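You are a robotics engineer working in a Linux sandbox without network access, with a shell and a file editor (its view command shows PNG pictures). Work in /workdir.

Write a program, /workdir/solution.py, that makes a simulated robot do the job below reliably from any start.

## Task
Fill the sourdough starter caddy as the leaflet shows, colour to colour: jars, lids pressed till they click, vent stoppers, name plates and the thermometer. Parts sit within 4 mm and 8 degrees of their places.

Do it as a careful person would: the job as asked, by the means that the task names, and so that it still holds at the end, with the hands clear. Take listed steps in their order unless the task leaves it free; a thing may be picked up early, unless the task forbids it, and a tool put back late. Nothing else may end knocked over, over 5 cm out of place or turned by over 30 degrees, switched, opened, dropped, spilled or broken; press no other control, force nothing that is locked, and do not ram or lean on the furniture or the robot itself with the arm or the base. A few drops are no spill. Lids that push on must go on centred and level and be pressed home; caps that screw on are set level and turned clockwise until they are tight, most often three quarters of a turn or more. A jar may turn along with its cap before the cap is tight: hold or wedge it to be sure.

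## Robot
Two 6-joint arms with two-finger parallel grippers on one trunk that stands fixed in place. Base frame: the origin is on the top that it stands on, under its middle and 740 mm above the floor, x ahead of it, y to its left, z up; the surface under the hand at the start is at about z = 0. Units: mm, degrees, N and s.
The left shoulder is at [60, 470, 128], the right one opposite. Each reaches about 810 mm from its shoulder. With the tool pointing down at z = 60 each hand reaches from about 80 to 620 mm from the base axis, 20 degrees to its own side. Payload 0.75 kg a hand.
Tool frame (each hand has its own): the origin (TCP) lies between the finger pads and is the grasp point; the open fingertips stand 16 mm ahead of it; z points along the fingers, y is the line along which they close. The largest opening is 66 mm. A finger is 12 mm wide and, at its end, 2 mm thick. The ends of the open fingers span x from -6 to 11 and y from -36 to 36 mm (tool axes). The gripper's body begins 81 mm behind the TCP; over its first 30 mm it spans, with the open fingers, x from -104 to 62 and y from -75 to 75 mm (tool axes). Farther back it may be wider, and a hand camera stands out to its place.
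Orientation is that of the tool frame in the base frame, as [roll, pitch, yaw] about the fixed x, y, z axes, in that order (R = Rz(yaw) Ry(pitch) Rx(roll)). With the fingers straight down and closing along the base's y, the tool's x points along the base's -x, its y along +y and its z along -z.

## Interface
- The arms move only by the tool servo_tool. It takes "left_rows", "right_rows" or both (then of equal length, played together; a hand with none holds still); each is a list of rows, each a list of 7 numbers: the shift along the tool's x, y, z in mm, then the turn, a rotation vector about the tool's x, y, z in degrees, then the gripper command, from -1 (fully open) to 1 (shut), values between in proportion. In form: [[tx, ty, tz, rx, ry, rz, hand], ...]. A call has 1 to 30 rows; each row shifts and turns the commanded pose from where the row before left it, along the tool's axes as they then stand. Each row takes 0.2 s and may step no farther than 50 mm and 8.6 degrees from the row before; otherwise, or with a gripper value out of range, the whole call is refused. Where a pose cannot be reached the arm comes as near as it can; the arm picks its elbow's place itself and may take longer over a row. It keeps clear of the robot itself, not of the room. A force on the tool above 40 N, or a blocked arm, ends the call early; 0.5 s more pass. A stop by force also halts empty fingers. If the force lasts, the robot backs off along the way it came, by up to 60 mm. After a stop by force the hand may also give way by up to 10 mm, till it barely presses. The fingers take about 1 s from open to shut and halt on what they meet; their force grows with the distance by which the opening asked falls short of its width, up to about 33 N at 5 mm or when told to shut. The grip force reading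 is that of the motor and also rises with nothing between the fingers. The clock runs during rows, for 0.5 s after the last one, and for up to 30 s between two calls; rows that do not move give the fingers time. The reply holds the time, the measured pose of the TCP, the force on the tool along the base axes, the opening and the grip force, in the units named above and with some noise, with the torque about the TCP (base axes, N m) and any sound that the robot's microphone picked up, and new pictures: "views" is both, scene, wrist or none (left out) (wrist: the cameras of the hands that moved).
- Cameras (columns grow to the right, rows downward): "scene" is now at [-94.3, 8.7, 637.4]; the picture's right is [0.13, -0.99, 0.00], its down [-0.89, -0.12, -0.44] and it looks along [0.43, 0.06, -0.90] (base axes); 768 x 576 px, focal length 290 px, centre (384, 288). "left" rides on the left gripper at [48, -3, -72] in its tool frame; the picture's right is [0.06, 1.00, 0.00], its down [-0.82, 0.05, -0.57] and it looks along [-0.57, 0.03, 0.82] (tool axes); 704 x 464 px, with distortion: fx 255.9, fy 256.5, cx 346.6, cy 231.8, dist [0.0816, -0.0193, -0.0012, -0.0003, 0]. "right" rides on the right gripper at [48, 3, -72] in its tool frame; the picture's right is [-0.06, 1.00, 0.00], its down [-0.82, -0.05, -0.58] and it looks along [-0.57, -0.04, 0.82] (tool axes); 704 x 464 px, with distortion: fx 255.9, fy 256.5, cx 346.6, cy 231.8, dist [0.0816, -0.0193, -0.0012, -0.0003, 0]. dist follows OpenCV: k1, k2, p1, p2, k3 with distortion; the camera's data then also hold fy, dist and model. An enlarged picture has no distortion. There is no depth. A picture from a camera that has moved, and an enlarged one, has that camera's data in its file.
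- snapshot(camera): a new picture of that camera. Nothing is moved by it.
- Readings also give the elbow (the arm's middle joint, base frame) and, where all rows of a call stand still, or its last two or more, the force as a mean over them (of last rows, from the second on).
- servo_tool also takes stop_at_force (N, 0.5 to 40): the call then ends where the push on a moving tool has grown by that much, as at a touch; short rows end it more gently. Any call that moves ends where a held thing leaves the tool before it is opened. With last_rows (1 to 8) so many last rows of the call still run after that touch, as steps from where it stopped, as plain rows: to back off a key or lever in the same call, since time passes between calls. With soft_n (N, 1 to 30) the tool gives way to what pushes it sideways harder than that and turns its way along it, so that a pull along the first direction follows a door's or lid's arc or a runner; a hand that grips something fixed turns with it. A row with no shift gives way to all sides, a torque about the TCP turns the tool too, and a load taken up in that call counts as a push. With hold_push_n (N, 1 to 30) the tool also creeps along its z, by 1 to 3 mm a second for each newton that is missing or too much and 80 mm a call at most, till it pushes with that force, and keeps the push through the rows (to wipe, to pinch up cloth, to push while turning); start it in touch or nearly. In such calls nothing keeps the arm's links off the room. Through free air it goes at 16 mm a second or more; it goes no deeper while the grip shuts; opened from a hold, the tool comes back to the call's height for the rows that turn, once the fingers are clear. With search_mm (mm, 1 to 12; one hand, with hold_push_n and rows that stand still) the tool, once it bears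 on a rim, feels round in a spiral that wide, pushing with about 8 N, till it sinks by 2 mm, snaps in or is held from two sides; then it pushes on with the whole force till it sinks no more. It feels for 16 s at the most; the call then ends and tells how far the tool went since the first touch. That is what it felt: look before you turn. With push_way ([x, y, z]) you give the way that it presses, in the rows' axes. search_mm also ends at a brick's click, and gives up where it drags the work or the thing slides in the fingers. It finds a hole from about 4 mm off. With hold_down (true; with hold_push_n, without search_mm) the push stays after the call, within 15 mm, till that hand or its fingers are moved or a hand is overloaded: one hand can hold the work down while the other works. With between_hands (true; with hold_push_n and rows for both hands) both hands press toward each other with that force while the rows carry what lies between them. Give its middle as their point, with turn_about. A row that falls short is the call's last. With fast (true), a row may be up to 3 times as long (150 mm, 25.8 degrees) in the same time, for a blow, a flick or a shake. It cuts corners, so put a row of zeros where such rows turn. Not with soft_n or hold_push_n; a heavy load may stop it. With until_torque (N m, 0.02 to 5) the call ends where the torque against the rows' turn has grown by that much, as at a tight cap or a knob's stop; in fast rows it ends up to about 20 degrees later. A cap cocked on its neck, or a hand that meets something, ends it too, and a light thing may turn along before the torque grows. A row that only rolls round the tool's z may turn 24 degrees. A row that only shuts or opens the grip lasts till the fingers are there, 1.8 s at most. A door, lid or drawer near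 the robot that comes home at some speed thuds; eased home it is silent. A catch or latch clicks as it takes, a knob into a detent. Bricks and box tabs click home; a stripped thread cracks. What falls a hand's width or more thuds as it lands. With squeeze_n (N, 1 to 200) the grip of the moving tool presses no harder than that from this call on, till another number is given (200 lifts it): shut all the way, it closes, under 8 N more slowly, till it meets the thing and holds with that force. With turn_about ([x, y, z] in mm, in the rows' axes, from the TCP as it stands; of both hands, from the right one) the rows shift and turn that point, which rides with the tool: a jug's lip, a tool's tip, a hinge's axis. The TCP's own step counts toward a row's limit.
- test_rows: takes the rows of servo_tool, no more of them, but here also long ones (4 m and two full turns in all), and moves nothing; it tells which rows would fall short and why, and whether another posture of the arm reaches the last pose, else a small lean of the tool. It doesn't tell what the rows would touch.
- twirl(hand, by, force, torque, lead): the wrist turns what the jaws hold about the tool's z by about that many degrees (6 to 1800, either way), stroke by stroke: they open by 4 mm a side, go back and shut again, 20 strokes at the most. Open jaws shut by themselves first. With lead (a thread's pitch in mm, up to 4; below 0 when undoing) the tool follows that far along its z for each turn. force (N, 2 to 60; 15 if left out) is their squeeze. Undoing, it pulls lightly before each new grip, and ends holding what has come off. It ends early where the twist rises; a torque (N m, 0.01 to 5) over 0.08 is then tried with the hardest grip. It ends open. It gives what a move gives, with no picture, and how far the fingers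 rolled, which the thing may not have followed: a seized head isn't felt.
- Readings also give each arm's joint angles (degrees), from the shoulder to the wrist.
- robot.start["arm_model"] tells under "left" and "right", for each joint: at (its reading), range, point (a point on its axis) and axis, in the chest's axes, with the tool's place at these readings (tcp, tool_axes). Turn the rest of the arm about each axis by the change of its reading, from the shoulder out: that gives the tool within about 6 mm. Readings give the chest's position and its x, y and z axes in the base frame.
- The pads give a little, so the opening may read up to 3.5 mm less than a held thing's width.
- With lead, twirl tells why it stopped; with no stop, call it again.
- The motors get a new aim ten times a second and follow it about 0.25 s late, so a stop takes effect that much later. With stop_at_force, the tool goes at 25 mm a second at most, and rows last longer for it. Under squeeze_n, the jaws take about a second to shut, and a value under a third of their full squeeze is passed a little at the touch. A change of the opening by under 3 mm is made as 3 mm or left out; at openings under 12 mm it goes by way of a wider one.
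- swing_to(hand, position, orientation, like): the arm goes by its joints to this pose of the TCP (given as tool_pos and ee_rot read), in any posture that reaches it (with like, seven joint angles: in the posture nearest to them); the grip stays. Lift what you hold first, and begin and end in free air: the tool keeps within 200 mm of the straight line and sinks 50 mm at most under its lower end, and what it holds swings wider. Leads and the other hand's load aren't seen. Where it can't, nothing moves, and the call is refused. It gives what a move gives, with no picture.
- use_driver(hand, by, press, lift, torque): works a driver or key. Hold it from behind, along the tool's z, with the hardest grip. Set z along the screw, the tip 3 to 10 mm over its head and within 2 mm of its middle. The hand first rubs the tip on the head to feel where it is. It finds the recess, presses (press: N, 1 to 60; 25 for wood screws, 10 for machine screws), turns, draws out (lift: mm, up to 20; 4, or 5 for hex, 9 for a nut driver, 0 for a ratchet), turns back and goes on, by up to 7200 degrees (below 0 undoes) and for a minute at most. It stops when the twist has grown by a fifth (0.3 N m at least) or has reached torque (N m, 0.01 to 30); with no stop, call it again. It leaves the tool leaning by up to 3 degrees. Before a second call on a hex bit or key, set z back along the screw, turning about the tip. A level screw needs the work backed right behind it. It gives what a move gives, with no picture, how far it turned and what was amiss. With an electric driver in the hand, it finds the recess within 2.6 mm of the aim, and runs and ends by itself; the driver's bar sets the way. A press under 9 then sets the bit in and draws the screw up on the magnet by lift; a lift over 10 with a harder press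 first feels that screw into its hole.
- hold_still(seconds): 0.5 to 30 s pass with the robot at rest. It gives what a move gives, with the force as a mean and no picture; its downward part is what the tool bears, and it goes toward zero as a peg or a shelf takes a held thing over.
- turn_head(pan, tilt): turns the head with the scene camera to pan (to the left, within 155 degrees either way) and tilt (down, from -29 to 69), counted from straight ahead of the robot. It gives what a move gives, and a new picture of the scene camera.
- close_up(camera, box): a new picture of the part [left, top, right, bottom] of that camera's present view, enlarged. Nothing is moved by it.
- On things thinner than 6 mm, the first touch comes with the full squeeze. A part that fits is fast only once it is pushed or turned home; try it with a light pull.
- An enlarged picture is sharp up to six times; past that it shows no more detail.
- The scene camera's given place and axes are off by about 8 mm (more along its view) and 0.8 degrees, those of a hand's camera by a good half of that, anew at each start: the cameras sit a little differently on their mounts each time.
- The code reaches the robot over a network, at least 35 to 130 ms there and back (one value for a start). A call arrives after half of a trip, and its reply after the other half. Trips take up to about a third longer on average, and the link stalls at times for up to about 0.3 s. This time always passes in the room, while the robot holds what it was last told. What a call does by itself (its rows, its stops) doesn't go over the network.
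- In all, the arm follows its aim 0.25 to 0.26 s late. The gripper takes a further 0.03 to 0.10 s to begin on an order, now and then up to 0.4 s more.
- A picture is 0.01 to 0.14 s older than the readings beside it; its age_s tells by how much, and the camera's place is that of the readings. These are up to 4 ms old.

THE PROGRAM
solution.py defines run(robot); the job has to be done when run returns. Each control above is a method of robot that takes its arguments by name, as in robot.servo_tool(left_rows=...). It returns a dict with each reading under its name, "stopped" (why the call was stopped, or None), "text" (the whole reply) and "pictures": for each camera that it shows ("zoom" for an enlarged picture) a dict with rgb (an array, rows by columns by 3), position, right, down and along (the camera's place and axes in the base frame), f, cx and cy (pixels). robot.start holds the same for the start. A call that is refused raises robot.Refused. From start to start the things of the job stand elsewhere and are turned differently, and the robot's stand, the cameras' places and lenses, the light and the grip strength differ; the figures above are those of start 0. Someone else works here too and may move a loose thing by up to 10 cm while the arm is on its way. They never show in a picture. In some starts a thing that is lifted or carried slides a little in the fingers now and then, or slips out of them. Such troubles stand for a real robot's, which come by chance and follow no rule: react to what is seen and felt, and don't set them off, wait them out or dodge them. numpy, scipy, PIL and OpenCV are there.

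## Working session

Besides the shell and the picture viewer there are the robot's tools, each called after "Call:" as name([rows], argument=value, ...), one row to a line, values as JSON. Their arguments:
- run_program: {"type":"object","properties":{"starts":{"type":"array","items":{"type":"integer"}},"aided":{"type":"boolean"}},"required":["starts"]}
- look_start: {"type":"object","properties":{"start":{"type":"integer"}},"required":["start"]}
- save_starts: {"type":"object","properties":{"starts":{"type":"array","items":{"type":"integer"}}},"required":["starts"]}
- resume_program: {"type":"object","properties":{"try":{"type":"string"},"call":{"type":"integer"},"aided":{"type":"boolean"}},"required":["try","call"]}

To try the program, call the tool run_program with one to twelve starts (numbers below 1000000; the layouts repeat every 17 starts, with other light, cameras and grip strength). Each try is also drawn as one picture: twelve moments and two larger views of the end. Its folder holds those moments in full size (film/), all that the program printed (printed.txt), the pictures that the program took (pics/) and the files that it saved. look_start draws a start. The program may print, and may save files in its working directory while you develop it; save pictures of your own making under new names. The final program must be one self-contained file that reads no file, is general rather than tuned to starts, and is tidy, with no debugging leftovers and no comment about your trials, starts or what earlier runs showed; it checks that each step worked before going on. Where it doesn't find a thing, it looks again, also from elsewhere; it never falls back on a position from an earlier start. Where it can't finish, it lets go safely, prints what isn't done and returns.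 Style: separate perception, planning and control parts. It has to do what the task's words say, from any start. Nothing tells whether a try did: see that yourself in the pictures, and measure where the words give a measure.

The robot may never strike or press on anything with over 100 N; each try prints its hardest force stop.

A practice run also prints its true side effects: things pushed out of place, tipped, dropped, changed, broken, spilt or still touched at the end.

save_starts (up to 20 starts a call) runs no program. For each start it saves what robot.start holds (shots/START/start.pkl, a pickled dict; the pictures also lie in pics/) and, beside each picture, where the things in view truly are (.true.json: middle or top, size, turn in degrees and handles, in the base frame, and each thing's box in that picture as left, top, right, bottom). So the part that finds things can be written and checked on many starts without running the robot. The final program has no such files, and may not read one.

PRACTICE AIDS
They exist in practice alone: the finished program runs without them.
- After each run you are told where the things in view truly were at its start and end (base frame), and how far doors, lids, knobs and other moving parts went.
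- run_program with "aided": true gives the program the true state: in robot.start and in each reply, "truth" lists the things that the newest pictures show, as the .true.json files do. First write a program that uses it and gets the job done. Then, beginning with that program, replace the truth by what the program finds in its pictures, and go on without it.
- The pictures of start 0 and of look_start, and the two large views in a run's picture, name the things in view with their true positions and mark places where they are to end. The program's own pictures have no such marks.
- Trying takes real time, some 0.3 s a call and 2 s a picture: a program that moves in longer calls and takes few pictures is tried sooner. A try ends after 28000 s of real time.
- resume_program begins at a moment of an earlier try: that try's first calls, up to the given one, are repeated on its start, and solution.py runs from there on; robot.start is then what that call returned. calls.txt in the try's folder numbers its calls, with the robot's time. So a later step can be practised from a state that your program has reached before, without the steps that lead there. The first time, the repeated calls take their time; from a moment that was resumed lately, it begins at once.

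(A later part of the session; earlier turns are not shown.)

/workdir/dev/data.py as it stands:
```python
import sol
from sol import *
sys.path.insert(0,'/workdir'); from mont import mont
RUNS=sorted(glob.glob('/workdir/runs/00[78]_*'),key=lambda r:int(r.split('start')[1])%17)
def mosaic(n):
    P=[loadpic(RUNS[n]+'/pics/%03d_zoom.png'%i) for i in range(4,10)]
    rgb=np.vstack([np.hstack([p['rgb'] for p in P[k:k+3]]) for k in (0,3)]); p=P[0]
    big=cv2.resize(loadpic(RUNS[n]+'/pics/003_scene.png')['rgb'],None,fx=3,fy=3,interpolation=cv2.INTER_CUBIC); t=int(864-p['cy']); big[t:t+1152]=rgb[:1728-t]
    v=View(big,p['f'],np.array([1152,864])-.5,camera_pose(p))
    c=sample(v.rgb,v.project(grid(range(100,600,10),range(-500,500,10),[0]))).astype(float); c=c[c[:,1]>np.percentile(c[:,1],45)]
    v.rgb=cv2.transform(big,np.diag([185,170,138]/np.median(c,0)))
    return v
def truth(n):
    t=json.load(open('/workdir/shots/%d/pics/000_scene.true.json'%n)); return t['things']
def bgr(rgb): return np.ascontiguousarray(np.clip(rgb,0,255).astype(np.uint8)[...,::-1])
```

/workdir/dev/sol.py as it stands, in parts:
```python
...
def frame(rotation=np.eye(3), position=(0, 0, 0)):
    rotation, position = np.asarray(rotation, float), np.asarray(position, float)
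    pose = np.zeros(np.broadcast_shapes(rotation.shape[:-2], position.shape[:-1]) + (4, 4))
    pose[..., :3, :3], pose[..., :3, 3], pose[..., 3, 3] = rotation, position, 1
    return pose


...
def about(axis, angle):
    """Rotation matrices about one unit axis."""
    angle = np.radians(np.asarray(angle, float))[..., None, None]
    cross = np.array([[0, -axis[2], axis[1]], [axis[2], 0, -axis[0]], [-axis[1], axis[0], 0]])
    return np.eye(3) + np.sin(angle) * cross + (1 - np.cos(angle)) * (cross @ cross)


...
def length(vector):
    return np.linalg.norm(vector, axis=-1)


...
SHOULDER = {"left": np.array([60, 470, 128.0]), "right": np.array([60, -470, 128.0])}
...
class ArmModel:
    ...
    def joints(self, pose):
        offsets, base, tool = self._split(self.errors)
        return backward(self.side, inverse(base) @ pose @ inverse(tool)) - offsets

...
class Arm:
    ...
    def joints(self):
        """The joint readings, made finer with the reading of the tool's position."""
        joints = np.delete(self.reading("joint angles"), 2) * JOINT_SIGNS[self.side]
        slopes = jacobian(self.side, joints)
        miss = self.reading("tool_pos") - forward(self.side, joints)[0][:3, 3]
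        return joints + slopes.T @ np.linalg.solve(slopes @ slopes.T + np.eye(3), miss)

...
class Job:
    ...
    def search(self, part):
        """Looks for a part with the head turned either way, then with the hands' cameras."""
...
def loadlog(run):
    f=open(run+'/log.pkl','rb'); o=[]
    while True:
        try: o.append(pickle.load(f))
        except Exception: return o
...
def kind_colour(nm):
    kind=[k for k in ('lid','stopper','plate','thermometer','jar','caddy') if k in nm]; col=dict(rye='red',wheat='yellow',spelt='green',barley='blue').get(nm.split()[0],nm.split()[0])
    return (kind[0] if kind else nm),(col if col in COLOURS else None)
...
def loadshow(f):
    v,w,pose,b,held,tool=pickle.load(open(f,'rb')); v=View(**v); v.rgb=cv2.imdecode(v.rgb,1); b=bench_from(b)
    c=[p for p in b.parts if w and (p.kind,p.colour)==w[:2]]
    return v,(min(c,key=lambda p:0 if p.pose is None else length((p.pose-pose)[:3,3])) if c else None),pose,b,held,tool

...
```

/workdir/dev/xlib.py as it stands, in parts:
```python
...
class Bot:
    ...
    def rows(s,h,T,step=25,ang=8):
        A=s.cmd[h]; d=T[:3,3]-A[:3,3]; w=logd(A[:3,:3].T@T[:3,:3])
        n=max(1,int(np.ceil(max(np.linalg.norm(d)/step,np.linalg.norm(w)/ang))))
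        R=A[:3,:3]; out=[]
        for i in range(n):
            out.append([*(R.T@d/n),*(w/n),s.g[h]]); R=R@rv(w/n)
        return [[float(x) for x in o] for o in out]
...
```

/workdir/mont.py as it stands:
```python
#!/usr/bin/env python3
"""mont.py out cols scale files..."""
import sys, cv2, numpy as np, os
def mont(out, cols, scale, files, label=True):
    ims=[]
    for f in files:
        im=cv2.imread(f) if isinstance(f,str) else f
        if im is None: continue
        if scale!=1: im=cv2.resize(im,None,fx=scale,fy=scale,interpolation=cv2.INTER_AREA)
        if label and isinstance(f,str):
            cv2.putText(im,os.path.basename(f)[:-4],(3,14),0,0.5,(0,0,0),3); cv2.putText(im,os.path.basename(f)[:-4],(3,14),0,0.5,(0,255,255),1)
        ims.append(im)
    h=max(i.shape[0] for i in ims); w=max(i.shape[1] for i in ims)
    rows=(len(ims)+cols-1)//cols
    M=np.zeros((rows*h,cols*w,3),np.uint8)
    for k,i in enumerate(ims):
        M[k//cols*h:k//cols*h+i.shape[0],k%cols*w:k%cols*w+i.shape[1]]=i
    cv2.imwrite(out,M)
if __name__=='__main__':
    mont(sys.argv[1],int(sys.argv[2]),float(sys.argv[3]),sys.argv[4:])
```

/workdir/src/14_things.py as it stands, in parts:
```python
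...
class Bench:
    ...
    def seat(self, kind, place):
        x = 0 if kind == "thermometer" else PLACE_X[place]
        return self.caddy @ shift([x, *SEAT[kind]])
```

```bash
cd /workdir; cat src/30_find.py; cat dev/hooks.py; cat dev/lg.sh; cat dev/l1.py; cat dev/jd.py
```

```text
# ======================================================================================
# Perception: finding things
# ======================================================================================

def find_camera_mount(views, nominal):
    """The camera's pose in the tool frame, from views that are posed in the tool frame."""
    offsets = grid(range(-12, 13), range(-11, 12), range(-16, 17, 2))
    score = 0
    for view in views:
        edges, = finger_outline(view, np.eye(4))
        dark = cv2.GaussianBlur(likeness(view.rgb, "dark"), (0, 0), 2)
        pixels = view.project(edges.points[::2] + offsets[:, None])
        inside, outside = (sample(dark, pixels + way * edges.normals[::2], np.nan) for way in (3, -3))
        score = score + np.nansum(inside - outside, 1)
    fit = fit_pose(views, finger_outline, shift(offsets[score.argmax()]), [6] * 3 + [0.3] * 3, (6, 4, 2, 2))
    dbg('fingers', fit.support, difference(fit.pose, np.eye(4)))  #dbg
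    return inverse(fit.pose) @ nominal if fit.support > 0.5 else None


def steel_on_wood(view, scale):
    """Bright lines next to wood, for a picture with about so many pixels to the mm."""
    steel = likeness(view.rgb, "steel")
    ridges = cv2.GaussianBlur(steel, (0, 0), 2 * scale) - cv2.GaussianBlur(steel, (0, 0), 6 * scale)
    wood = cv2.GaussianBlur(likeness(view.rgb, "wood"), (0, 0), 6 * scale)
    return np.clip(ridges, -0.5, 0.5) * np.minimum(3 * wood, 1) * (view.cover() > 5e3)


def find_caddy_roughly_known(view, caddy, pivot):
    """The caddy in a view whose own pose may be off by some degrees about the pivot."""
    evidence = steel_on_wood(view, view.focal / length(caddy[:3, 3] - view.pose[:3, 3]))
    points = placed(caddy, np.concatenate(steel_curves())[::3, 0])
    angles = np.arange(-8.75, 9, 1.25)
    swings = shift(pivot) @ frame(turn(grid(angles, angles, angles))) @ shift(-pivot)
    fits = []
    for rise in (-8, 0, 8):
        score = sample(evidence, view.project(placed(swings, points + rise * Z))).sum(1)
        fits += [fit_pose([view], caddy_outline, swing @ shift(rise * Z) @ caddy, [30] * 3 + [5] * 3, (9, 6, 4, 3, 2))
                 for swing in swings[np.argsort(-score)[:2]]]
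    return max(fits, key=lambda fit: fit.count)


def from_above(view, height, step=4):
    """Evenly spaced spots on a level square round the robot's work, and their colours."""
    steps = np.arange(-840, 841, step, dtype=np.float32)
    spots = np.stack(np.broadcast_arrays(300 + steps, steps[:, None], np.float32(height)), -1)
    return spots, sample(view.rgb, view.project(spots))


def find_table(view):
    spots, rgb = from_above(view, 0)
    seen = cv2.morphologyEx(np.uint8(likeness(rgb, "table") > 0.95), cv2.MORPH_OPEN, np.ones((9, 9)))
    xs, ys = spots[0, seen.sum(0) > 100, 0], spots[seen.sum(1) > 60, 0, 1]
    return box(np.ptp(xs) / 2, np.ptp(ys) / 2, -30, 0, (xs[0] + xs[-1]) / 2, (ys[0] + ys[-1]) / 2)


def best_rectangles(spots, evidence, shape, count):
    """Scores and poses, up to half a turn, with which a box's footprint covers most evidence."""
    middle, step = (len(spots) // 2,) * 2, spots[0, 1, 0] - spots[0, 0, 0]
    for _ in range(count):
        places = []
        for yaw in range(-90, 90, 3):
            turning = cv2.getRotationMatrix2D(middle, yaw, 1)
            turned = cv2.warpAffine(evidence, turning, evidence.shape)
            _, score, _, pixel = cv2.minMaxLoc(cv2.blur(turned, (int(2 * shape.a / step), int(2 * shape.b / step))))
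            column, row = (cv2.invertAffineTransform(turning) @ (*pixel, 1)).round().clip(0, len(spots) - 1)
            places.append((score, frame(about(Z, yaw), spots[int(row), int(column)] * [1, 1, 0])))
        score, pose = max(places, key=lambda place: place[0])
        evidence = evidence * (shape.at(pose).distance(spots) > 10)
        yield score, pose


def find_slabs(view, table, slab, cue, count):
    spots, rgb = from_above(view, slab.high)
    return best_rectangles(spots, likeness(rgb, cue) * (table.distance(spots) < slab.high + 1), slab, count)


def fit_slab(view, outline, poses, spread, solids=()):
    view = view.around(poses[0][:3, 3], 260)
    sight = unit(poses[0][:3, 3] - view.pose[:3, 3])
    offsets = grid(range(-20, 21, 4), range(-20, 21, 4), np.linspace(-1, 1, 7) * spread[2]) @ [X, Y, sight]
    poses = seek(view, outline, poses, offsets, 3, solids)
    fits = [fit_pose([view], outline, pose, spread, (14, 10, 6, 4, 3, 2, 2), solids) for pose in poses]
    return max(fits, key=lambda fit: fit.count)


def find_caddy(view, table):
    (_, pose), = find_slabs(view, table, BOARD, "wood", 1)
    return fit_slab(view, caddy_outline, [pose, pose @ frame(about(Z, 180))], [30, 30, 0.1, 0.01, 0.01, 10])


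def find_mats(view, table):
    """The parts boards, the left one first."""
    fits = [fit_slab(view, mat_outline, [pose], [40, 40, 40, 3, 3, 10]) for _, pose in find_slabs(view, table, MAT, "mat", 2)]
    return sorted(fits, key=lambda fit: -fit.pose[1, 3])


def levelling(view, fits):
    """The change of the camera's pose that puts flat things, fitted freely, on the table."""
    eye = view.pose[:3, 3]

    def change(values):
        return shift(eye + values[0] * Z) @ frame(turn([*values[1:], 0])) @ shift(-eye)

    def residuals(values):
        misses = [np.linalg.solve(np.linalg.cholesky(fit.covariance[2:5, 2:5]),
                                  difference(change(values) @ fit.pose, levelled(fit.pose))[2:5]) for fit in fits]
        return np.r_[np.concatenate(misses) / 2, values / [12, 1, 1]]

    return change(least_squares(residuals, np.zeros(3), loss="soft_l1").x)


def levelled(pose):
    return frame(about(Z, heading(pose[:3, 0])), pose[:3, 3] * [1, 1, 0])


def find_leaflet(view, table):
    middle = table.pose[:3, 3] + 0.6 * table.a * X
    poses = [frame(about(Z, yaw) @ about(Y, LEAFLET_LEAN), middle) for yaw in range(-24, 25, 4)]
    poses = seek(view.shrunk(3), leaflet_outline, poses, grid(range(-160, 161, 10), range(-400, 401, 12), [0]), 2)
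    fits = [fit_pose([view], leaflet_outline, pose, [20, 20, 0.1, 0.1, 0.1, 5], (12, 8, 4, 3)) for pose in poses[:2]]
    return max(fits, key=lambda fit: fit.count)


def read_colour_order(view, leaflet):
    """The colours of the lids from left to right in the leaflet's last panel, the view from above."""
    spots = grid([0], np.arange(-LEAFLET.b, -LEAFLET.b / 2 + 2), np.arange(20, 0.35 * LEAFLET.high))
    rgb = sample(view.rgb, view.project(placed(leaflet, spots))).reshape(len(set(spots[:, 1])), -1, 3)
    lids = {}
    for colour in COLOURS:
        _, strength, _, (_, across) = cv2.minMaxLoc(cv2.blur(likeness(rgb, colour), (13, 13)))
        if strength > 0.15:
            lids[colour] = across
    dbg('leaflet', lids)  #dbg
    if len(lids) == len(COLOURS) and np.ptp(np.diff(sorted(lids.values()))) < 9:
        return sorted(lids, key=lids.get, reverse=True)
    return None


@functools.cache
def surface(kind):
    """Points on a part's surface."""
    points = []
    for solid in SHAPES[kind]:
        corners = solid.corners(12)
        foot, top = corners[corners[:, 2] == solid.low], corners[corners[:, 2] == solid.high]
        points.extend(np.linspace(foot, top, int((solid.high - solid.low) / 15) + 2))
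    return np.concatenate(points)


def hovering(bench, kind, pose):
    """How far a part's lowest point is over what lies under it."""
    points = placed(pose, surface(kind))
    return (points[:, 2] - bench.floor(points + 0.1 * (pose[:3, 3] - points))).min()


def brought_to_rest(view, bench, kind, pose):
    """Slides a pose along the line of sight till the part rests on what lies under it."""
    sight = view.pose[:3, 3] - pose[:3, 3]
    poses = [shift(rise * sight / sight[2]) @ pose for rise in sorted(range(-12, 19), key=abs)]
    return min(poses, key=lambda pose: max(abs(hovering(bench, kind, pose)), 0.6))


def standing_out(view, colour, scale):
    """A map of the pixels that have a colour; for none, of those that are whiter than the ground."""
    if colour:
        return likeness(view.rgb, colour)
    blue = view.rgb[..., 2]
    ground = cv2.medianBlur(blue, 2 * int(32 * scale) + 1)
    return likeness(view.rgb, "grey") * ramp(blue / (ground + np.float32(1)), 0.95, 1.2)


def likely_spots(view, bench, colour, count):
    """Places on the table, the likeliest first, that have a colour and hold no known part."""
    view = view.shrunk(2)
    scale = view.scale(view.at_height(view.centre, 0))
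    known = bench.others() + ROBOT_BASE + ([] if colour else [LEAFLET.at(bench.leaflet)])
    evidence = standing_out(view, colour, scale) * (view.cover(known) > 5e3)
    evidence = cv2.GaussianBlur(evidence, (0, 0), 6 * scale)
    rows, columns = np.nonzero((evidence >= cv2.dilate(evidence, np.ones((11, 11)))) & (evidence > 0.08))
    spots = view.at_height(np.c_[columns, rows][np.argsort(-evidence[rows, columns])], 20)
    behind, aside, _ = placed(inverse(bench.leaflet), spots).T
    on_leaflet = (behind > 15) & (np.abs(aside) < LEAFLET.b + 0.4 * behind)
    chosen = []
    for spot in spots[(bench.table.distance(spots) < 21) & ~on_leaflet]:
        if len(chosen) < count and all(length(spot - other) > 22 for other in chosen):
            chosen.append(spot)
    return chosen


def resting_poses(view, bench, part, spot):
    """The ways in which a part may lie so that its most telling side is seen at a spot."""
    for rotation in RESTING[part.kind]:
        landmark = rotation @ part_outline(part)(view, frame(rotation, spot))[0].points.mean(0)
        rise = landmark[2] - (surface(part.kind) @ rotation[2]).min()
        floor = bench.floor(view.at_height(view.project(spot), rise + 5) - landmark * (part.kind == "jar"))
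        yield frame(rotation, view.at_height(view.project(spot), floor + rise) - landmark)


def mark_of(fit):
    """How much to believe in a part's fit; upright is the likeliest."""
    return fit.support * min(1, fit.count / 25) + 0.06 * fit.pose[2, 2]


def is_convincing(fit, kind):
    return mark_of(fit) > (0.78 if kind == "stopper" else 0.55)


def fit_loose_part(view, bench, part, spot, guesses=()):
    """The best of a part's resting poses near a spot, and of some guesses."""
    view = view.around(spot, {"stopper": 35, "thermometer": 130}.get(part.kind, 85))
    others, spans = bench.others(part) + bench.fittings()[-1:], np.array([5, 4, 3, 2, 2]) * max(1, view.scale(spot) / 2)
    steps = np.arange(-10, 11, 2) if part.kind == "stopper" else np.arange(-20, 21, 2.5)
    offsets, blur = grid(steps, steps, [0]), 1.6 * view.scale(spot)
    for home in bench.homes(part.kind):
        if length(view.project(home[:3, 3]) - view.project(spot)) < 40 * view.scale(spot):
            pose, = seek(view, part_outline(part, sunk=True), [home], offsets / 3, blur, others)
            fit = fit_pose([view], part_outline(part, sunk=True), pose, [3, 3, 0.3, 0.3, 0.3, 0.5], spans, others)
            if fit.support > 0.65:
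                return replace(fit, pose=frame(fit.pose[:3, :3], [*fit.pose[:2, 3], home[2, 3]]))
    poses = seek(view, part_outline(part), resting_poses(view, bench, part, spot), offsets, blur, others)
    poses = poses[:3] + [pose for pose in poses[3:] if pose[2, 2] > 0.99][:1]
    poses += seek(view, part_outline(part), guesses, offsets, blur, others)
    lean = 8 if part.kind in ("jar", "lid") else 1.5
    fit = max((fit_pose([view], part_outline(part), pose, [10, 10, 1, lean, lean, 8], spans, others) for pose in poses), key=mark_of)
    return replace(fit, pose=brought_to_rest(view, bench, part.kind, fit.pose))


def thermometer_fits(view, bench, part):
    """Fits the thermometer, either way round, to the clearest thin lines not accounted for."""
    spots, rgb = from_above(view, 10, 2)
    thin = ramp(cv2.absdiff(rgb, cv2.medianBlur(rgb, 9)).max(-1).astype(np.float32), 6, 22)
    known = bench.others() + bench.fittings() + bench.mat_rims() + ROBOT_BASE
    known += [replace(LEAFLET, a=12, b=LEAFLET.b + 8, low=-8).at(bench.leaflet), BOARD.at(bench.caddy)]
    thin *= (sample(view.cover(known), view.project(spots)) > 5e3) & (bench.table.distance(spots - 25 * Z) < -12)
    for strength, stem in best_rectangles(spots, thin, box(45, 2, 0, 10), 4):
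        if strength > 0.2:
            piece = view.around(stem[:3, 3], 100)
            for dial in placed(stem, [(55, 0, 10), (-55, 0, 10)]):
                poses = [pose for pose in resting_poses(piece, bench, part, dial)
                         if angle_between(pose[:3, 2], dial - stem[:3, 3]) < 15]
                offsets = grid(range(-24, 25, 2), range(-8, 9, 2), [0]) @ stem[:3, :3].T
                pose = seek(piece, part_outline(part), poses, offsets, 1.3 * view.scale(dial), bench.others())[0]
                fit = fit_pose([piece], part_outline(part), pose, [10, 10, 1, 1.5, 1.5, 8], (4, 3, 2, 2), bench.others())
                yield replace(fit, support=fit.support * min(1, 0.5 + strength),
                              pose=brought_to_rest(view, bench, part.kind, fit.pose))


def find_parts(view, bench):
    """Gives a pose to each part that has none and that the view shows."""
    for colour, kinds in [(colour, STEPS) for colour in COLOURS] + [(None, ["thermometer"]), (None, ["stopper"])]:
        wanted = [part for part in bench.parts if part.pose is None and part.colour == colour and part.kind in kinds]
        if not wanted:
            continue
        if kinds == ["thermometer"]:
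            finds = [(fit, "thermometer") for fit in thermometer_fits(view, bench, wanted[0])]
        else:
            finds = [(fit_loose_part(view, bench, part, spot), kind)
                     for spot in likely_spots(view, bench, colour, len(wanted) + (2 if colour else 10))
                     for kind, part in {part.kind: part for part in wanted}.items()]
        finds.sort(key=lambda find: -mark_of(find[0]))
        dbg(colour, [(k[:3], round(float(mark_of(f)), 2), f.pose[:2, 3].round().tolist()) for f, k in finds[:len(wanted) + 2]])  #dbg
        for fit, kind in finds:
            takers = [part for part in wanted if part.kind == kind and part.pose is None]
            core = placed(fit.pose, surface(kind) * 0.7)
            if takers and is_convincing(fit, kind) and all((solid.distance(core) < 0).mean() < 0.15 for solid in bench.others()):
                takers[0].pose = fit.pose


def refit(views, outline, pose, spread, solids=(), axes=np.eye(3)):
    """Fits an outline that is known to within twice its spread (mm and degrees along the axes)."""
    scale = views[-1].scale(pose[:3, 3])
    offsets = grid(*(1.5 * np.arange(-int(1.4 * doubt), int(1.4 * doubt) + 1) for doubt in spread[:3])) @ axes.T
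    start, = seek(views[-1], outline, [pose], offsets[np.argsort(length(offsets))], min(1.2 * scale, 4), solids)
    return fit_pose(views, outline, start, spread, np.maximum(np.array([2.5, 1.5, 1, 0.6, 0.4]) * scale, 2), solids, axes, pose)


def refit_part(views, bench, part, pose, spread):
    sunk = part.place is not None or any(length((home - pose)[:3, 3]) < 15 for home in bench.homes(part.kind))
    return refit(views, part_outline(part, sunk), pose, spread, bench.others(part))


def find_part_nearby(view, bench, part):
    """How a part lies that is close to where it was thought to be; None if it is not there."""
    spot = placed(part.pose, part_outline(part)(view, part.pose)[0].points.mean(0))
    fit = fit_loose_part(view, bench, part, spot, [part.pose])
    pose = aligned(part.kind, fit.pose, part.pose)
    dbg('  nearby', mark_of(fit), difference(pose, part.pose))  #dbg
    return pose if mark_of(fit) > 0.6 else None


def trace_stem(view, pose, hinge):
    """Pivots a held thermometer about its dial till its stem ends where the view's upright line does."""
    smooth = cv2.GaussianBlur(view.rgb.astype(np.float32), (0, 0), 1.2)
    down, across = (np.abs(slope).max(-1) for slope in np.gradient(smooth, axis=(0, 1)))
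    upright, level = (slope / (slope + 1.5) for slope in ((across - down - 0.4).clip(0), (down - 0.3 * across - 1).clip(0)))
    cover, dial = view.cover([replace(DIAL, a=18, b=18).at(pose)]), placed(pose, DIAL.high * Z)
    for step in (1, 0.125):
        outward = np.cross(pose[:3, 2], hinge)
        swings = step * grid(range(-40, 41), np.arange(-7, 8) * 0.2)
        turns = turn(swings @ [hinge, outward])
        poses = shift(dial) @ frame(turns) @ shift(-dial) @ pose
        points = placed(poses, np.linspace(STEM.low, STEM.high, 80)[:, None] * Z)
        ends = placed(poses, STEM_TIP.low * Z) + STEM_TIP.a * turns @ outward
        left, middle, right = (view.project(points + way * STEM.a * hinge) for way in (-1, 0, 1))
        evidence = (sample(upright, left) + sample(upright, right)) / 2 - 1.5 * sample(level, middle)
        seen = length(np.gradient(middle, axis=1)) * view.shows(points, 3) * (sample(cover, middle) > view.depth(points))
        score = (seen * (evidence - 0.25)).sum(1) + 3 * sample(level, view.project(ends))
        best = (score - np.where(view.shows(ends, 3), 0.05, 2) * length(swings)).argmax()
        pose = poses[best]
    return Fit(pose, seen[best] @ (evidence[best] > 0.25) / max(seen[best].sum(), 20), seen[best].sum())


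def fit_in_hand(view, tool, part, held, sunk=False):
    """The pose of a held part in the tool frame; it can slide and pivot between the pads."""
    outline, scale, axes = part_outline(part, sunk), view.scale(tool[:3, 3]), tool[:3, :3]
    if part.kind == "thermometer":
        pose = tool @ held if sunk else trace_stem(view, tool @ held, axes[:, 1]).pose
        fit = refit([view], outline, pose, [4, 0.3, 4, 0.7, 1, 0.7], axes=axes)
        fit = fit if sunk else trace_stem(view, fit.pose, axes[:, 1])
    else:
        pivoted = tool @ shift(FINGERTIP / 2) @ frame(about(Y, range(-60, 61, 6))) @ shift(-FINGERTIP / 2) @ held
        offsets = grid(np.arange(-9, 10, 1.5), [0], np.arange(-9, 13, 1.5)) @ axes.T
        starts = [tool @ held] + seek(view, outline, pivoted, offsets, 0.8 * scale)[:2]
        spans = np.maximum(np.array([2.5, 1.5, 1, 0.6, 0.4]) * scale, 2)
        fits = [fit_pose([view], outline, start, [3, 0.3, 3, 0.7, 8, 0.7], spans, (), axes, tool @ held) for start in starts]
        fit = max(fits, key=lambda fit: fit.count * (1.05 if fit is fits[0] else 1))
    return replace(fit, pose=aligned(part.kind, inverse(tool) @ fit.pose, held))

# ---------------------------------------------------------------- development hooks
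import sys, os, time, pickle, json, glob
np.set_printoptions(precision=1, suppress=True, linewidth=200)
_LOG=[None]; _CLOCK=[0,0]
def dbg(*a):
    s=' '.join('%.2f'%x if isinstance(x,(float,np.floating)) else str(x) for x in a)
    if _LOG[0]: _LOG[0].write('%d t%.0f %s\n'%(_CLOCK[1],_CLOCK[0],s))
    elif os.environ.get('V'): print(s)
class Spy:
    def __init__(s,robot):
        s._r=robot; s.start=robot.start; s.Refused=robot.Refused; _LOG[0]=open('log.txt','w',buffering=1); s._f=open('log.pkl','wb'); s._put('start',{},robot.start); s.truth=robot.start.get('truth'); _SPY[0]=s; s.seen={}
    def _put(s,name,kw,r):
        q=dict(r); q['pictures']={c:{k:v for k,v in p.items() if k!='rgb'} for c,p in r.get('pictures',{}).items()}
        pickle.dump((name,kw,q),s._f); s._f.flush()
    def __getattr__(s,name):
        def f(**kw):
            r=getattr(s._r,name)(**kw); _CLOCK[1]+=1; _CLOCK[0]=r.get('clock',_CLOCK[0]); s._put(name,kw,r)
            if r.get('truth'): s.truth=r['truth']; s.seen=dict(enumerate(s.truth))
            return r
        return f
def loadlog(run):
    f=open(run+'/log.pkl','rb'); o=[]
    while True:
        try: o.append(pickle.load(f))
        except Exception: return o
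def loadpic(f):
    j=json.load(open(f[:-4]+'.json')); im=cv2.imread(f)[...,::-1].copy()
    if 'dist' in j:
        K=np.array([[j['f'],0,j['cx']-.5],[0,j['fy'],j['cy']-.5],[0,0,1]]); K2=K.copy(); K2[0,0]=K2[1,1]=j['f']=j['f']*1.1
        im=cv2.undistort(im,K,np.array(j['dist'],float),None,K2)
    j['rgb']=im; return j
def overlay(view,pose,outline,im=None,col=(255,0,255),k=1):
    if im is None: im=cv2.resize(np.ascontiguousarray(np.clip(view.rgb,0,255).astype(np.uint8)[...,::-1]),None,fx=k,fy=k)
    for e in outline(view,pose):
        for u in view.project(placed(pose,e.points)):
            cv2.circle(im,tuple(int(x) for x in np.clip(((u+.5)*k-.5)*4,-9999,9999).round()),3,col,-1,cv2.LINE_8,2)
    return im

_SPY=[None]; _W=[None]
def kind_colour(nm):
    kind=[k for k in ('lid','stopper','plate','thermometer','jar','caddy') if k in nm]; col=dict(rye='red',wheat='yellow',spelt='green',barley='blue').get(nm.split()[0],nm.split()[0])
    return (kind[0] if kind else nm),(col if col in COLOURS else None)
def anchor(bench):
    t=[t for t in (_SPY[0].start.get('truth') or []) if 'caddy' in t['name']] if _SPY[0] else []
    if t: _W[0]=frame(about(Z,t[0]['yaw']),np.r_[t[0]['centre'][:2],0])@inverse(bench.caddy); dbg('anchor',difference(_W[0]@bench.caddy,bench.caddy))
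def true_error(part,pose):
    if _W[0] is None: return ''
    p=placed(_W[0],pose[:3,3]); c=[t for t in _SPY[0].seen.values() if kind_colour(t['name'])==(part.kind,part.colour)]
    if not c: return 'T?'
    t=min(c,key=lambda t:length(p-t['centre'])); return 'T%s tilt %.0f/%.0f'%(p-t['centre'],angle_between(pose[:3,2],Z),t['tilt'])
def report(bench):
    dbg('bench',' '.join('%s%s%s'%(p.kind[0],(p.colour or '')[:1],'=%d'%p.place if p.place is not None else '?' if p.pose is None else '(%.0f,%.0f,%.0f/%.0f)'%(*p.pose[:3,3],angle_between(p.pose[:3,2],Z))) for p in bench.parts))
def show(tag,view,what,pose):
    if not _LOG[0]: return
    os.makedirs('o',exist_ok=True); n='o/%04d_%s'%(_CLOCK[1],tag)
    cv2.imwrite(n+'.jpg',overlay(view,pose,part_outline(what) if isinstance(what,Part) else what))
    f=sys._getframe(1).f_locals.get('self'); pickle.dump((replace(view,rgb=cv2.imencode('.png',view.rgb,[cv2.IMWRITE_PNG_COMPRESSION,1])[1]).__dict__,(what.kind,what.colour,what.place) if isinstance(what,Part) else None,pose,bench_state(f.bench),getattr(f,'held',None),f.model.tool(view.joints) if view.joints is not None else None),open(n+'.pkl','wb'))
def bench_state(b): return dict(table=b.table.__dict__,caddy=b.caddy,leaflet=b.leaflet,mats=b.mats,colour_order=b.colour_order,parts=[dict(p.__dict__) for p in b.parts])
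def bench_from(d):
    b=Bench(); b.__dict__.update(d); b.table=Solid(**d['table']); b.parts=[Part(**p) for p in d['parts']]; return b
def loadshow(f):
    v,w,pose,b,held,tool=pickle.load(open(f,'rb')); v=View(**v); v.rgb=cv2.imdecode(v.rgb,1); b=bench_from(b)
    c=[p for p in b.parts if w and (p.kind,p.colour)==w[:2]]
    return v,(min(c,key=lambda p:0 if p.pose is None else length((p.pose-pose)[:3,3])) if c else None),pose,b,held,tool

def start_no():
    import re; m=re.search(r'start(\d+)',os.getcwd()); return int(m[1]) if m else 0
def variant(): return start_no()%2
def skip(part): return start_no()>=900000 and part.kind!='thermometer'
#!/bin/bash
# lg.sh run from to pattern width
awk -v a=${2:-0} -v b=${3:-99999} '$1>=a && $1<=b' /workdir/runs/$1*/log.txt | grep -E "${4:-.}" | sed -E 's/^([0-9]+) t[0-9]+ +/\1 /; s/ +/ /g; s/\[ /[/g; s/ \]/]/g; s/\. / /g; s/\.\]/]/g; s/-0([] ])/0\1/g; s/\.[0-9]0 \[/ [/; s/(settle [0-9]+) .* (\[[^[]*\] \[[^[]*\])$/\1 .. \2/' | cut -c1-${5:-190}
from jd import *
import re
for run in sorted(glob.glob('../runs/%s*'%sys.argv[1])):
    lines=[x for x in open(run+'/log.txt').read().split('\n') if 'HEARD' not in x]; L=loadlog(run); first=False
    for k,l in enumerate(lines):
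        if 'TASK' in l: first='lid' in l; name=l.split()[3]
        if ' plan ' in l and '(' in l: side={'L':'left','R':'right'}[re.search(r"'([LR])'",l)[1]]; ang=re.search(r"'[LR]', (-?\d+)",l)[1]
        if ' press ' in l and first:
            first=False; a=int(lines[k-1].split()[0]); z=int(l.split()[0]); p0=int(lines[k-2].split()[0])
            T=[x for x in lines[k-6:k] if 'in hand' in x][-1]; q=rd(L[a][2],side); R=about(Z,q[0]); P=lambda i:(forward(side,rd(L[i][2],side))[0][:3,3]-forward(side,q)[0][:3,3])@R
            e=np.array(re.findall(r'-?\d+\.\d*',lines[k-1].split('[')[-1]),float); T0=forward(side,q)[0]
            print(run[-3:],a,name[0],ang,'r%.0f'%length((T0[:3,3]-SHOULDER[side])[:2]),'y%.0f'%((heading(T0[:3,1])-q[0])%180),'e',e[:3]@R,'OK' if l.endswith('1') else 'NO',' '.join('%.0f,%.0f,%.1f/%.0f,%.0f,%.0f'%(*P(i),*(np.array(L[i][2][side+'_contact_force'])@R)) for i in range(a,min(z,a+5)+1)).replace('-0,','0,'))
from data import *
def rd(r,side):
    q=np.delete(r[side+'_joint angles'],2)*JOINT_SIGNS[side]; J=jacobian(side,q); m=r[side+'_tool_pos']-forward(side,q)[0][:3,3]
    return q+J.T@np.linalg.solve(J@J.T+np.eye(3),m)
def torque(r,side,q):
    T=forward(side,q+np.r_[np.zeros((1,6)),1e-3*np.eye(6)])[0]; J=np.array([difference(t,T[0]) for t in T[1:]]).T/1e-3
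    J[:3]*=np.degrees(1)/1000
    return -(J.T@np.r_[r[side+'_contact_force'],r[side+'_torque']])
def series(run,side):
    A=None; o=[]
    for i,(name,kw,r) in enumerate(loadlog(run)):
        path=[]
        if name=='swing_to' and kw['hand']==side: A=frame(Rotation.from_euler('xyz',kw['orientation'],degrees=True).as_matrix(),kw['position']); path=[A]
        elif name=='servo_tool' and side+'_rows' in kw and A is not None:
            for row in kw[side+'_rows']: A=A@frame(turn(row[3:6]),row[:3]); path.append(A)
            if r['stopped'] or 'out of reach' in r['text']: A=None; continue
        else: continue
        q=rd(r,side); o.append(dict(i=i,t=r['clock'],aim=backward(side,A),path=backward(side,np.array(path)),q=q,tau=torque(r,side,q),lever=-jacobian(side,q,(0,0,-110))[2],F=np.array(r[side+'_contact_force']),w=r[side+'_width']))
    return {k:(np.array([x[k] for x in o]) if k!='path' else [x[k] for x in o]) for k in o[0]}
def J6(side,q):
    T=forward(side,q+np.r_[np.zeros((1,6)),1e-3*np.eye(6)])[0]; J=np.array([difference(t,T[0]) for t in T[1:]]).T/1e-3
    J[:3]*=np.degrees(1)/1000; return J
def grav(side,q):
    Q=q+np.r_[np.zeros((1,6)),1e-3*np.eye(6)]; T,w,e=forward(side,Q); z=np.c_[e[:,2],w[:,2],T[:,2,3],T[:,2,0]*100]
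    return (z[1:]-z[0])/1e-3*np.degrees(1)/1000
```

```bash
cd /workdir/dev; python3 l1.py 020 2>&1 | cut -c1-120
```

```text
102 274 r 32 r630 y66 e [ 1.3 -0.5  6.1] OK 0,0,0.0/4,0,12 -5,1,1.1/7,-3,18 -9,2,-6.5/18,-4,20
102 304 g -16 r588 y81 e [1.4 0.4 2.5] OK 0,0,0.0/6,1,15 -4,0,0.5/-3,1,10 -5,0,0.3/18,1,22 -8,1,-2.2/14,-1,22
102 340 b 0 r363 y84 e [ 0.7 -0.2  2.8] OK 0,0,0.0/3,0,15 0,0,-0.2/5,0,15 -1,0,-0.2/13,1,22 -3,0,-1.2/9,-1,20
102 374 y 0 r452 y90 e [0.9 0.1 2.9] OK 0,0,0.0/4,0,15 0,0,-0.1/8,1,17 0,0,-0.1/7,0,19 -1,0,-1.2/6,1,19
104 284 y 16 r593 y106 e [ 1.2 -0.  12.2] NO 0,0,0.0/1,-1,11 -4,0,-2.5/13,2,16 -9,-2,-6.0/-3,2,15 -11,-3,-13.1/5,2,21 -1
104 573 y 16 r599 y105 e [ 2.9  1.8 11.8] OK 0,0,0.0/5,-1,13 -3,0,-9.4/21,1,15 -5,0,-9.8/10,2,19
104 719 r 32 r633 y119 e [ 2.   0.4 13.1] NO 0,0,0.0/2,0,9 -8,-4,-6.0/13,4,18 -13,-5,-11.9/4,4,21 -15,-5,-11.8/10,6,26 -
104 853 g -16 r572 y97 e [ 2.4 -0.6 11.5] NO 0,0,0.0/3,-1,12 -3,0,-1.1/10,1,17 -5,-1,-1.8/7,-1,20 -8,-1,-3.4/15,1,22 -14
104 1065 b 32 r436 y37 e [-0.9 -0.4  2.5] OK 0,0,0.0/6,-4,17 1,-5,-5.8/8,12,20
105 390 r 0 r365 y85 e [0.4 0.1 2.6] OK 0,0,0.0/2,1,11 0,0,-0.1/3,0,15 0,0,-0.1/6,0,20 -1,0,-1.0/9,0,21
105 490 y 0 r418 y93 e [ 0.8 -0.3  3. ] OK 0,0,0.0/2,0,17 0,0,-0.1/1,1,14 -1,0,-1.0/7,1,17
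105 524 b -8 r548 y91 e [2.2 0.4 3.6] OK 0,0,0.0/1,0,11 -2,0,-1.0/3,0,14 -3,-1,-1.9/9,1,20
105 557 g -16 r477 y89 e [ 1.1 -0.5  3.2] OK 0,0,0.0/3,0,14 -3,0,-0.2/6,1,16 -5,1,-0.5/8,1,19
106 307 r 24 r622 y76 e [ 2.2 -0.1 12.4] OK 0,0,0.0/-3,-1,8 -6,0,-9.8/4,-3,10 -7,0,-10.2/14,-3,17
106 342 y -8 r557 y86 e [1.3 1.1 1.7] OK 0,0,0.0/8,1,16 -2,0,-0.4/16,0,18 -3,1,-1.0/8,0,16
106 377 b 24 r430 y113 e [-0.4  0.4 11.5] OK 0,0,0.0/-6,1,8 1,2,-9.1/6,-4,15 2,2,-9.9/-3,-6,20
106 410 g 0 r488 y87 e [-0.3  0.9  2.5] OK 0,0,0.0/3,2,13 0,0,-0.1/6,0,17 0,0,-0.2/8,1,21 0,0,-1.0/8,1,26
108 265 r 0 r474 y85 e [ 0.6 -0.  12.5] OK 0,0,0.0/4,-1,14 0,0,-1.3/4,-1,15 -1,0,-2.0/3,1,15 -2,0,-4.8/10,1,23 -5,0,-18.
108 296 g 16 r500 y151 e [-0.4  0.4 13.5] NO 0,0,0.0/4,2,16 0,7,-2.2/9,-5,21 0,15,-2.8/1,-5,21 0,17,-3.5/6,-9,30 -1,21,-
108 584 y 0 r482 y94 e [0.  0.5 3.5] OK 0,0,0.0/-3,1,10 0,0,-0.5/1,0,13 -1,0,-1.4/11,0,22 -1,1,-2.1/12,2,26
108 616 b 0 r530 y156 e [ 0.3 -0.  12.7] NO 0,0,0.0/4,0,10 -1,0,-1.6/-5,0,7 -1,0,-4.0/8,1,16 -1,0,-5.2/15,1,26 -1,0,-6.4
108 988 g 0 r503 y93 e [ 1.9 -0.  16.3] NO 0,0,0.0/6,-2,27 0,0,-0.0/7,0,17 -1,0,-0.1/7,1,17 -1,-1,-0.4/12,0,24 -3,-2,-2.
110 275 r 24 r625 y105 e [ 3.2 -1.4  3.9] OK 0,0,0.0/2,-2,11 -6,-1,-0.8/14,2,17 -10,-2,-2.3/1,2,18
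110 309 y -8 r493 y88 e [0.4 0.5 3.5] OK 0,0,0.0/7,0,13 0,0,-0.2/12,0,18 -2,0,-1.0/16,0,22
110 350 b 0 r429 y92 e [ 3.1 -0.7  6.6] NO 0,0,0.0/2,-1,18 -1,0,-0.0/7,1,15 -1,0,-0.1/11,0,18 -1,0,-0.8/11,0,24 -3,0,-2.
110 671 b -8 r427 y91 e [ 1.7 -0.  12. ] NO 0,0,0.0/-5,-1,16 -1,0,-0.3/9,0,16 -3,0,-0.6/13,1,22 -4,0,-0.9/12,0,24 -8,0,-
110 913 g -16 r493 y86 e [ 0.9 -0.1  2.7] OK 0,0,0.0/0,0,15 -3,0,-0.3/9,-1,15 -4,0,-0.4/12,-2,21 -6,0,-1.1/13,-2,27
112 378 r 0 r520 y137 e [ 2.2 -0.4  3. ] OK 0,0,0.0/10,1,15 0,0,-0.1/-1,0,13 -1,0,-0.7/8,-1,21 -1,0,-1.8/13,-1,26
112 409 y 8 r459 y91 e [ 0.5 -1.2  2.9] OK 0,0,0.0/3,-2,9 0,0,-0.3/1,-1,17 0,-1,-1.8/2,-1,20
112 442 g 0 r400 y94 e [ 1.4 -1.   2. ] OK 0,0,0.0/5,-1,18 0,0,-0.0/3,0,16 0,0,-0.1/9,-1,22 -1,0,-1.1/10,0,24
112 474 b 0 r352 y88 e [ 1.2 -1.1 11.1] OK 0,0,0.0/-2,-2,16 -2,1,-6.4/3,-1,4 -2,0,-8.5/2,-1,14 -1,0,-8.8/7,-2,21 -1,0,-9
114 272 r 0 r353 y92 e [ 0.1 -0.3  2.3] OK 0,0,0.0/1,-1,20 0,0,-0.0/4,0,17 -1,0,-0.8/9,1,19
114 323 b -8 r557 y85 e [0.9 0.  3.6] OK 0,0,0.0/-4,1,9 0,0,-0.1/14,-1,19 -1,0,-0.2/13,0,21 -2,0,-1.3/0,0,18
114 355 g 0 r484 y86 e [ 0.9 -0.3  3.1] OK 0,0,0.0/7,0,13 0,0,-0.1/12,0,18 0,0,-0.2/8,0,21 -2,0,-3.9/11,0,21
114 389 y -8 r415 y89 e [1.  0.1 3.3] OK 0,0,0.0/2,0,16 -1,0,-0.2/10,-1,17 -2,0,-0.5/14,1,17
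```

```bash
cd /workdir; for r in runs/020_*; do echo "== $r $(tail -1 $r/log.txt | cut -d' ' -f1,2)"; grep -E "TROUBLE" $r/log.txt | sed -E 's/ t[0-9]+ TROUBLE the//' | cut -c1-60 | awk '{k=$0; sub(/^[0-9]+ /,"",k); if(k==p){n++}else{if(p!="")printf "%s x%d; ", f, n; f=$0; p=k; n=1}} END{printf "%s x%d\n", f, n}'; done
```

```text
== runs/020_start102 1092 t1195
579 stopper does not go in x1; 608 stopper is not where it was x1; 704 stopper cannot be reached x3
== runs/020_start104 1423 t1435
310 t358 TROUBLE stopped in row 2 (right hand): the force on x1; 348 yellow jar is not where it was x9; 611 t684 TROUBLE stopped in row 2 (right hand): the force on x1; 648 blue lid is not where it was x1; 747 t870 TROUBLE stopped in row 2 (right hand): the held thi x1; 748 t871 TROUBLE stopped in row 1 (right hand): the held thi x1; 812 red lid is nowhere to be seen x1; 861 green lid slipped from the fingers x1; 906 green jar is not where it was x2; 945 green jar cannot be reached x2; 1028 red lid is nowhere to be seen x2; 1370 thermometer is not where it was x1; 1383 thermometer cannot be reached x3
== runs/020_start105 1012 t1213
265 red lid cannot be put down as it is held x2; 412 yellow lid cannot be put down as it is held x1; 940 thermometer is not where it was x1
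== runs/020_start106 1895 t1972
147 yellow jar is not where it was x1; 434 stopper cannot be reached x1; 483 stopper is not where it was x1; 547 stopper is nowhere to be seen x1; 634 stopper cannot be put down as it is held x1; 714 stopper cannot be reached x1; 757 stopper is not where it was x2; 806 stopper cannot be reached x1; 839 stopper is not where it was x9; 1194 t1220 TROUBLE stopped in row 2 (right hand): the held t x1; 1258 stopper is nowhere to be seen x1; 1274 stopper is not where it was x4; 1352 arm fell short x1; 1514 blue plate is not where it was x11
== runs/020_start108 1503 t1591
421 t505 TROUBLE stopped in row 2 (right hand): the force on x1; 471 t566 TROUBLE stopped in row 7 (right hand): the held thi x1; 682 t802 TROUBLE stopped in row 2 (right hand): the force on x1; 722 blue jar is not where it was x11; 933 t1044 TROUBLE stopped in row 2 (right hand): the force o x1; 936 green lid cannot be put down as it is held x1; 1057 green lid cannot be reached x2; 1364 blue plate cannot be reached x3
== runs/020_start110 1471 t1548
551 blue lid does not go in x1; 632 blue lid is not where it was x1; 679 blue lid slipped from the fingers x1; 720 blue jar is not where it was x10; 1098 blue plate is not where it was x4; 1353 blue plate does not go in x1; 1379 blue plate cannot be reached x1
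== runs/020_start112 1144 t1246
341 red lid is not where it was x1; 797 yellow plate does not go in x2; 998 yellow plate cannot be reached x3
== runs/020_start114 1039 t1068
283 blue lid is not where it was x1; 749 arm fell short x12
```

```bash
cd /workdir/dev; cat > l2.py <<'E'
from jd import *
import re
kind=sys.argv[2]; rows=[]
for run in sorted(glob.glob('../runs/%s*'%sys.argv[1])):
    lines=[x for x in open(run+'/log.txt').read().split('\n') if 'HEARD' not in x]; L=loadlog(run); first=False
    for k,l in enumerate(lines):
        if 'TASK' in l: first=kind in l; name=l.split()[3]
        if ' plan ' in l and '(' in l: side={'L':'left','R':'right'}[re.search(r"'([LR])'",l)[1]]; ang=re.search(r"'[LR]', (-?\d+)",l)[1]
        if ' poised ' in l and first:
            first=False; c=int([x for x in lines[k-4:k] if ' caddy ' in x][-1].split()[0])
            v,_,pose,b,held,tool=loadshow(run+'/o/%04d_caddy.pkl'%c); tr=L[c][2]['truth']
            R=about(Z,v.joints[0]); est=(tool@held)[:3,3]
            mine=min([t for t in tr if kind_colour(t['name'])[0]==kind],key=lambda t:length(est-t['centre']),default=None)
            cad=[t for t in tr if 'caddy' in t['name']]
            if kind in('lid','stopper'):
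                under=min([t for t in tr if kind_colour(t['name'])[0]=={'lid':'jar','stopper':'lid'}[kind]],key=lambda t:length(est-t['centre']),default=None); tp=under and np.array(under['centre'])
            b.caddy=pose
            if kind=='stopper': seat=pose[:3,3]
            else: pl=min(range(4),key=lambda p:length(b.seat(kind,p)[:3,3]-est)); seat=b.seat(kind,pl)[:3,3]
            ts=np.zeros(3)*np.nan
            if cad and kind!='stopper': b.caddy=frame(about(Z,cad[0]['yaw']),np.r_[cad[0]['centre'][:2],0]); ts=b.seat(kind,pl)[:3,3]
            if kind not in('lid','stopper'): tp=ts
            if mine is None or tp is None: continue
            pe=((mine['centre']-tp)-(est-seat))@R; po=np.array(re.findall(r'-?\d+\.\d*',l.split('[')[-1]),float); e=np.array(re.findall(r'-?\d+\.\d*',lines[k+1].split('[')[-1]),float)
            tot=pe[:2]+(po[:3]@R)[:2]; rows.append(np.r_[pe,po[:3]@R,tot])
            if len(sys.argv)<4: print(run[-3:],c,ang,'r%.0f'%length((est-SHOULDER[side])[:2]),'see',pe,'in ring',((tp-ts)@R)[:2],'poi',po[:3]@R,'tot %.1f'%length(tot),'h',e[2] if len(e)>2 else '?','tilt',mine['tilt'])
np.set_printoptions(precision=2); print(len(rows),np.nanmean(rows,0),np.nanstd(rows,0))
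E
python3 l2.py 020 lid | sed -E 's/ +/ /g; s/\[ /[/g'; for k in jar stopper plate; do python3 l2.py 020 $k q; done
```

```text
102 264 32 r626 see [0.6 0.6 35. ] in ring [-0.4 0.1] poi [0.7 0.4 1.7] tot 1.6 h 6.1 tilt 0
102 299 -16 r586 see [21.7 -157.2 13.8] in ring [-0.4 0.1] poi [-0.1 0.6 -2.7] tot 158.1 h 2.5 tilt 0
102 332 0 r373 see [172. -80.8 -76.1] in ring [0.6 -1.4] poi [0.1 0.3 0.7] tot 190.0 h 2.8 tilt 0
102 368 0 r458 see [-1.4 0.4 34.8] in ring [1.1 0.2] poi [0.6 0.1 0.7] tot 1.0 h 2.9 tilt 0
104 280 16 r606 see [-1.6 0.6 35.6] in ring [1.2 0.1] poi [0.3 -1.2 1.3] tot 1.4 h 12.2 tilt 0
104 562 16 r605 see [0.2 0.2 35.8] in ring [-0.2 0.5] poi [1.7 0.3 0.9] tot 2.0 h 11.8 tilt 0
104 598 -8 r555 see [30.9 -159.5 15.7] in ring [-0.2 -0.3] poi [0.5 0.8 1.2] tot 161.7 h 10.6 tilt 0
104 711 32 r643 see [0.2 -1. 34.4] in ring [0.7 1.1] poi [2.2 0.2 2.2] tot 2.5 h 13.1 tilt 1
104 842 -16 r575 see [-1.6 0.4 36.5] in ring [1. -0.] poi [-0.3 0.2 0.9] tot 2.0 h 11.5 tilt 0
104 1060 32 r422 see [19.4 158.5 15.1] in ring [0.3 0.2] poi [0.1 -0.2 0.2] tot 159.5 h 2.5 tilt 0
105 384 0 r351 see [-0.5 -0.7 35.5] in ring [0.8 0.6] poi [0.9 -0. -3.1] tot 0.8 h 2.6 tilt 2
105 485 0 r402 see [-0.1 1.1 35. ] in ring [0.7 -0.7] poi [0.2 0.2 -4. ] tot 1.3 h 3.0 tilt 0
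105 516 -8 r528 see [-136.5 81.5 14.9] in ring [-0.5 -0.9] poi [0.2 -0.5 0.7] tot 158.6 h 3.6 tilt 0
105 549 -16 r462 see [-64.6 47.6 16.2] in ring [0.8 -0.6] poi [-0.1 -0.5 -1.9] tot 80.0 h 3.2 tilt 0
106 302 24 r622 see [-1.2 1.9 34.3] in ring [0.2 0.3] poi [0.1 0.2 1.4] tot 2.3 h 12.4 tilt 0
106 333 -8 r551 see [0.9 0.8 36.1] in ring [-0.8 -0. ] poi [0.5 -0.1 0.4] tot 1.6 h 1.7 tilt 0
106 367 24 r423 see [132.5 89.2 14.8] in ring [0.1 -1.4] poi [0. 0.5 1.1] tot 160.1 h 11.5 tilt 0
106 403 0 r484 see [68.7 41.4 16.2] in ring [0.4 -0.2] poi [-0.3 0.9 0.3] tot 80.3 h 2.5 tilt 0
108 259 0 r461 see [-1. 0.1 35.8] in ring [0.4 -0.1] poi [0.3 -0.4 1.9] tot 0.8 h 12.5 tilt 1
108 292 16 r492 see [-39. 157.3 14.7] in ring [0. -0.3] poi [-0.3 0.2 2. ] tot 162.3 h 13.5 tilt 0
108 572 0 r469 see [-0.2 -1.1 35.3] in ring [0.1 0.3] poi [0.6 1.8 -0.4] tot 0.8 h 3.5 tilt 1
108 610 0 r522 see [-75.7 139.8 13.4] in ring [1.1 -0.4] poi [0.3 -0. 2.2] tot 158.8 h 12.7 tilt 0
108 925 32 r493 see [-11.2 79.7 14.7] in ring [0. -0.3] poi [-0.3 0.3 1.6] tot 80.9 h 12.4 tilt 0
108 985 0 r489 see [-27.5 68.2 10.4] in ring [-0.5 7.3] poi [-0.1 -0. 6.4] tot 73.5 h 16.3 tilt 0
110 268 24 r622 see [-0.1 -0.9 35.1] in ring [-0.9 1.6] poi [-0.2 -1. -5. ] tot 1.9 h 3.9 tilt 0
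110 304 -8 r495 see [-1.3 0.2 34.6] in ring [0.8 -1.1] poi [-0.3 -0.1 -3.2] tot 1.6 h 3.5 tilt 0
110 339 0 r410 see [130.6 96.8 14.7] in ring [-0.7 -1.4] poi [1.2 -1. 0. ] tot 162.9 h 6.6 tilt 0
110 666 -8 r411 see [130.5 95.2 15. ] in ring [-0.4 -0. ] poi [0.8 -0.1 1.1] tot 162.1 h 12.0 tilt 0
110 907 -16 r480 see [67.3 40.5 15.1] in ring [0.9 -0.2] poi [-0.4 -0.1 -5.4] tot 78.1 h 2.7 tilt 0
112 373 0 r517 see [0.1 0.4 35.2] in ring [-1.2 -1.2] poi [-0.1 -0.1 2.1] tot 0.4 h 3.0 tilt 0
112 405 8 r453 see [-0. 0.8 34.9] in ring [-0.5 -0.9] poi [0.5 -1.4 -4.2] tot 0.7 h 2.9 tilt 0
112 433 0 r394 see [54.1 -64.1 12.2] in ring [-0.9 1. ] poi [0.2 -1.2 -5.9] tot 84.9 h 2.0 tilt 0
112 468 0 r344 see [84.7 -138.8 13.2] in ring [-0.3 -0.3] poi [-0.2 -0.4 0.7] tot 162.9 h 11.1 tilt 0
114 267 0 r351 see [-1.4 -0.7 35.2] in ring [0.6 0.3] poi [-0.1 -0.4 -1.7] tot 1.8 h 2.3 tilt 0
114 314 -8 r548 see [-9. 153.3 -77.4] in ring [0.3 1.6] poi [0.7 0. -3. ] tot 153.5 h 3.6 tilt 0
114 349 0 r479 see [-142.8 73.7 14.2] in ring [0.5 0.7] poi [0.3 -0.2 0.2] tot 160.3 h 3.1 tilt 0
114 382 -8 r411 see [-0.4 -0.8 35. ] in ring [-0.2 0.4] poi [0.6 0.8 0.7] tot 0.2 h 3.3 tilt 0
37 [10.74 19.58 19.6 0.29 -0.02 -0.21 11.03 19.56] [63.58 76.03 25.2 0.55 0.62 2.57 63.59 75.97]
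35 [-0.11  0.06 -1.5   0.21  0.04 -1.8   0.11  0.1 ] [0.56 0.56 0.71 0.87 0.63 1.51 0.95 0.67]
27 [-14.6   10.46   2.17   0.13   0.06  -3.23 -14.47  10.52] [47.81 60.    2.94  0.76  0.73  2.23 47.75 59.99]
32 [-0.32  0.05 -0.41  0.46 -0.06 -1.29  0.14 -0.01] [0.81 0.82 0.53 0.83 0.76 1.26 1.19 0.99]
```

```bash
cd /workdir; python3 mont.py v/a.png 2 0.75 runs/020_start108/o/0259_caddy.jpg runs/020_start104/o/0711_caddy.jpg runs/020_start104/o/0842_caddy.jpg $(ls runs/020_start108/o/025[0-7]_caddy.jpg | tail -1)
```

```text
(no output)
```

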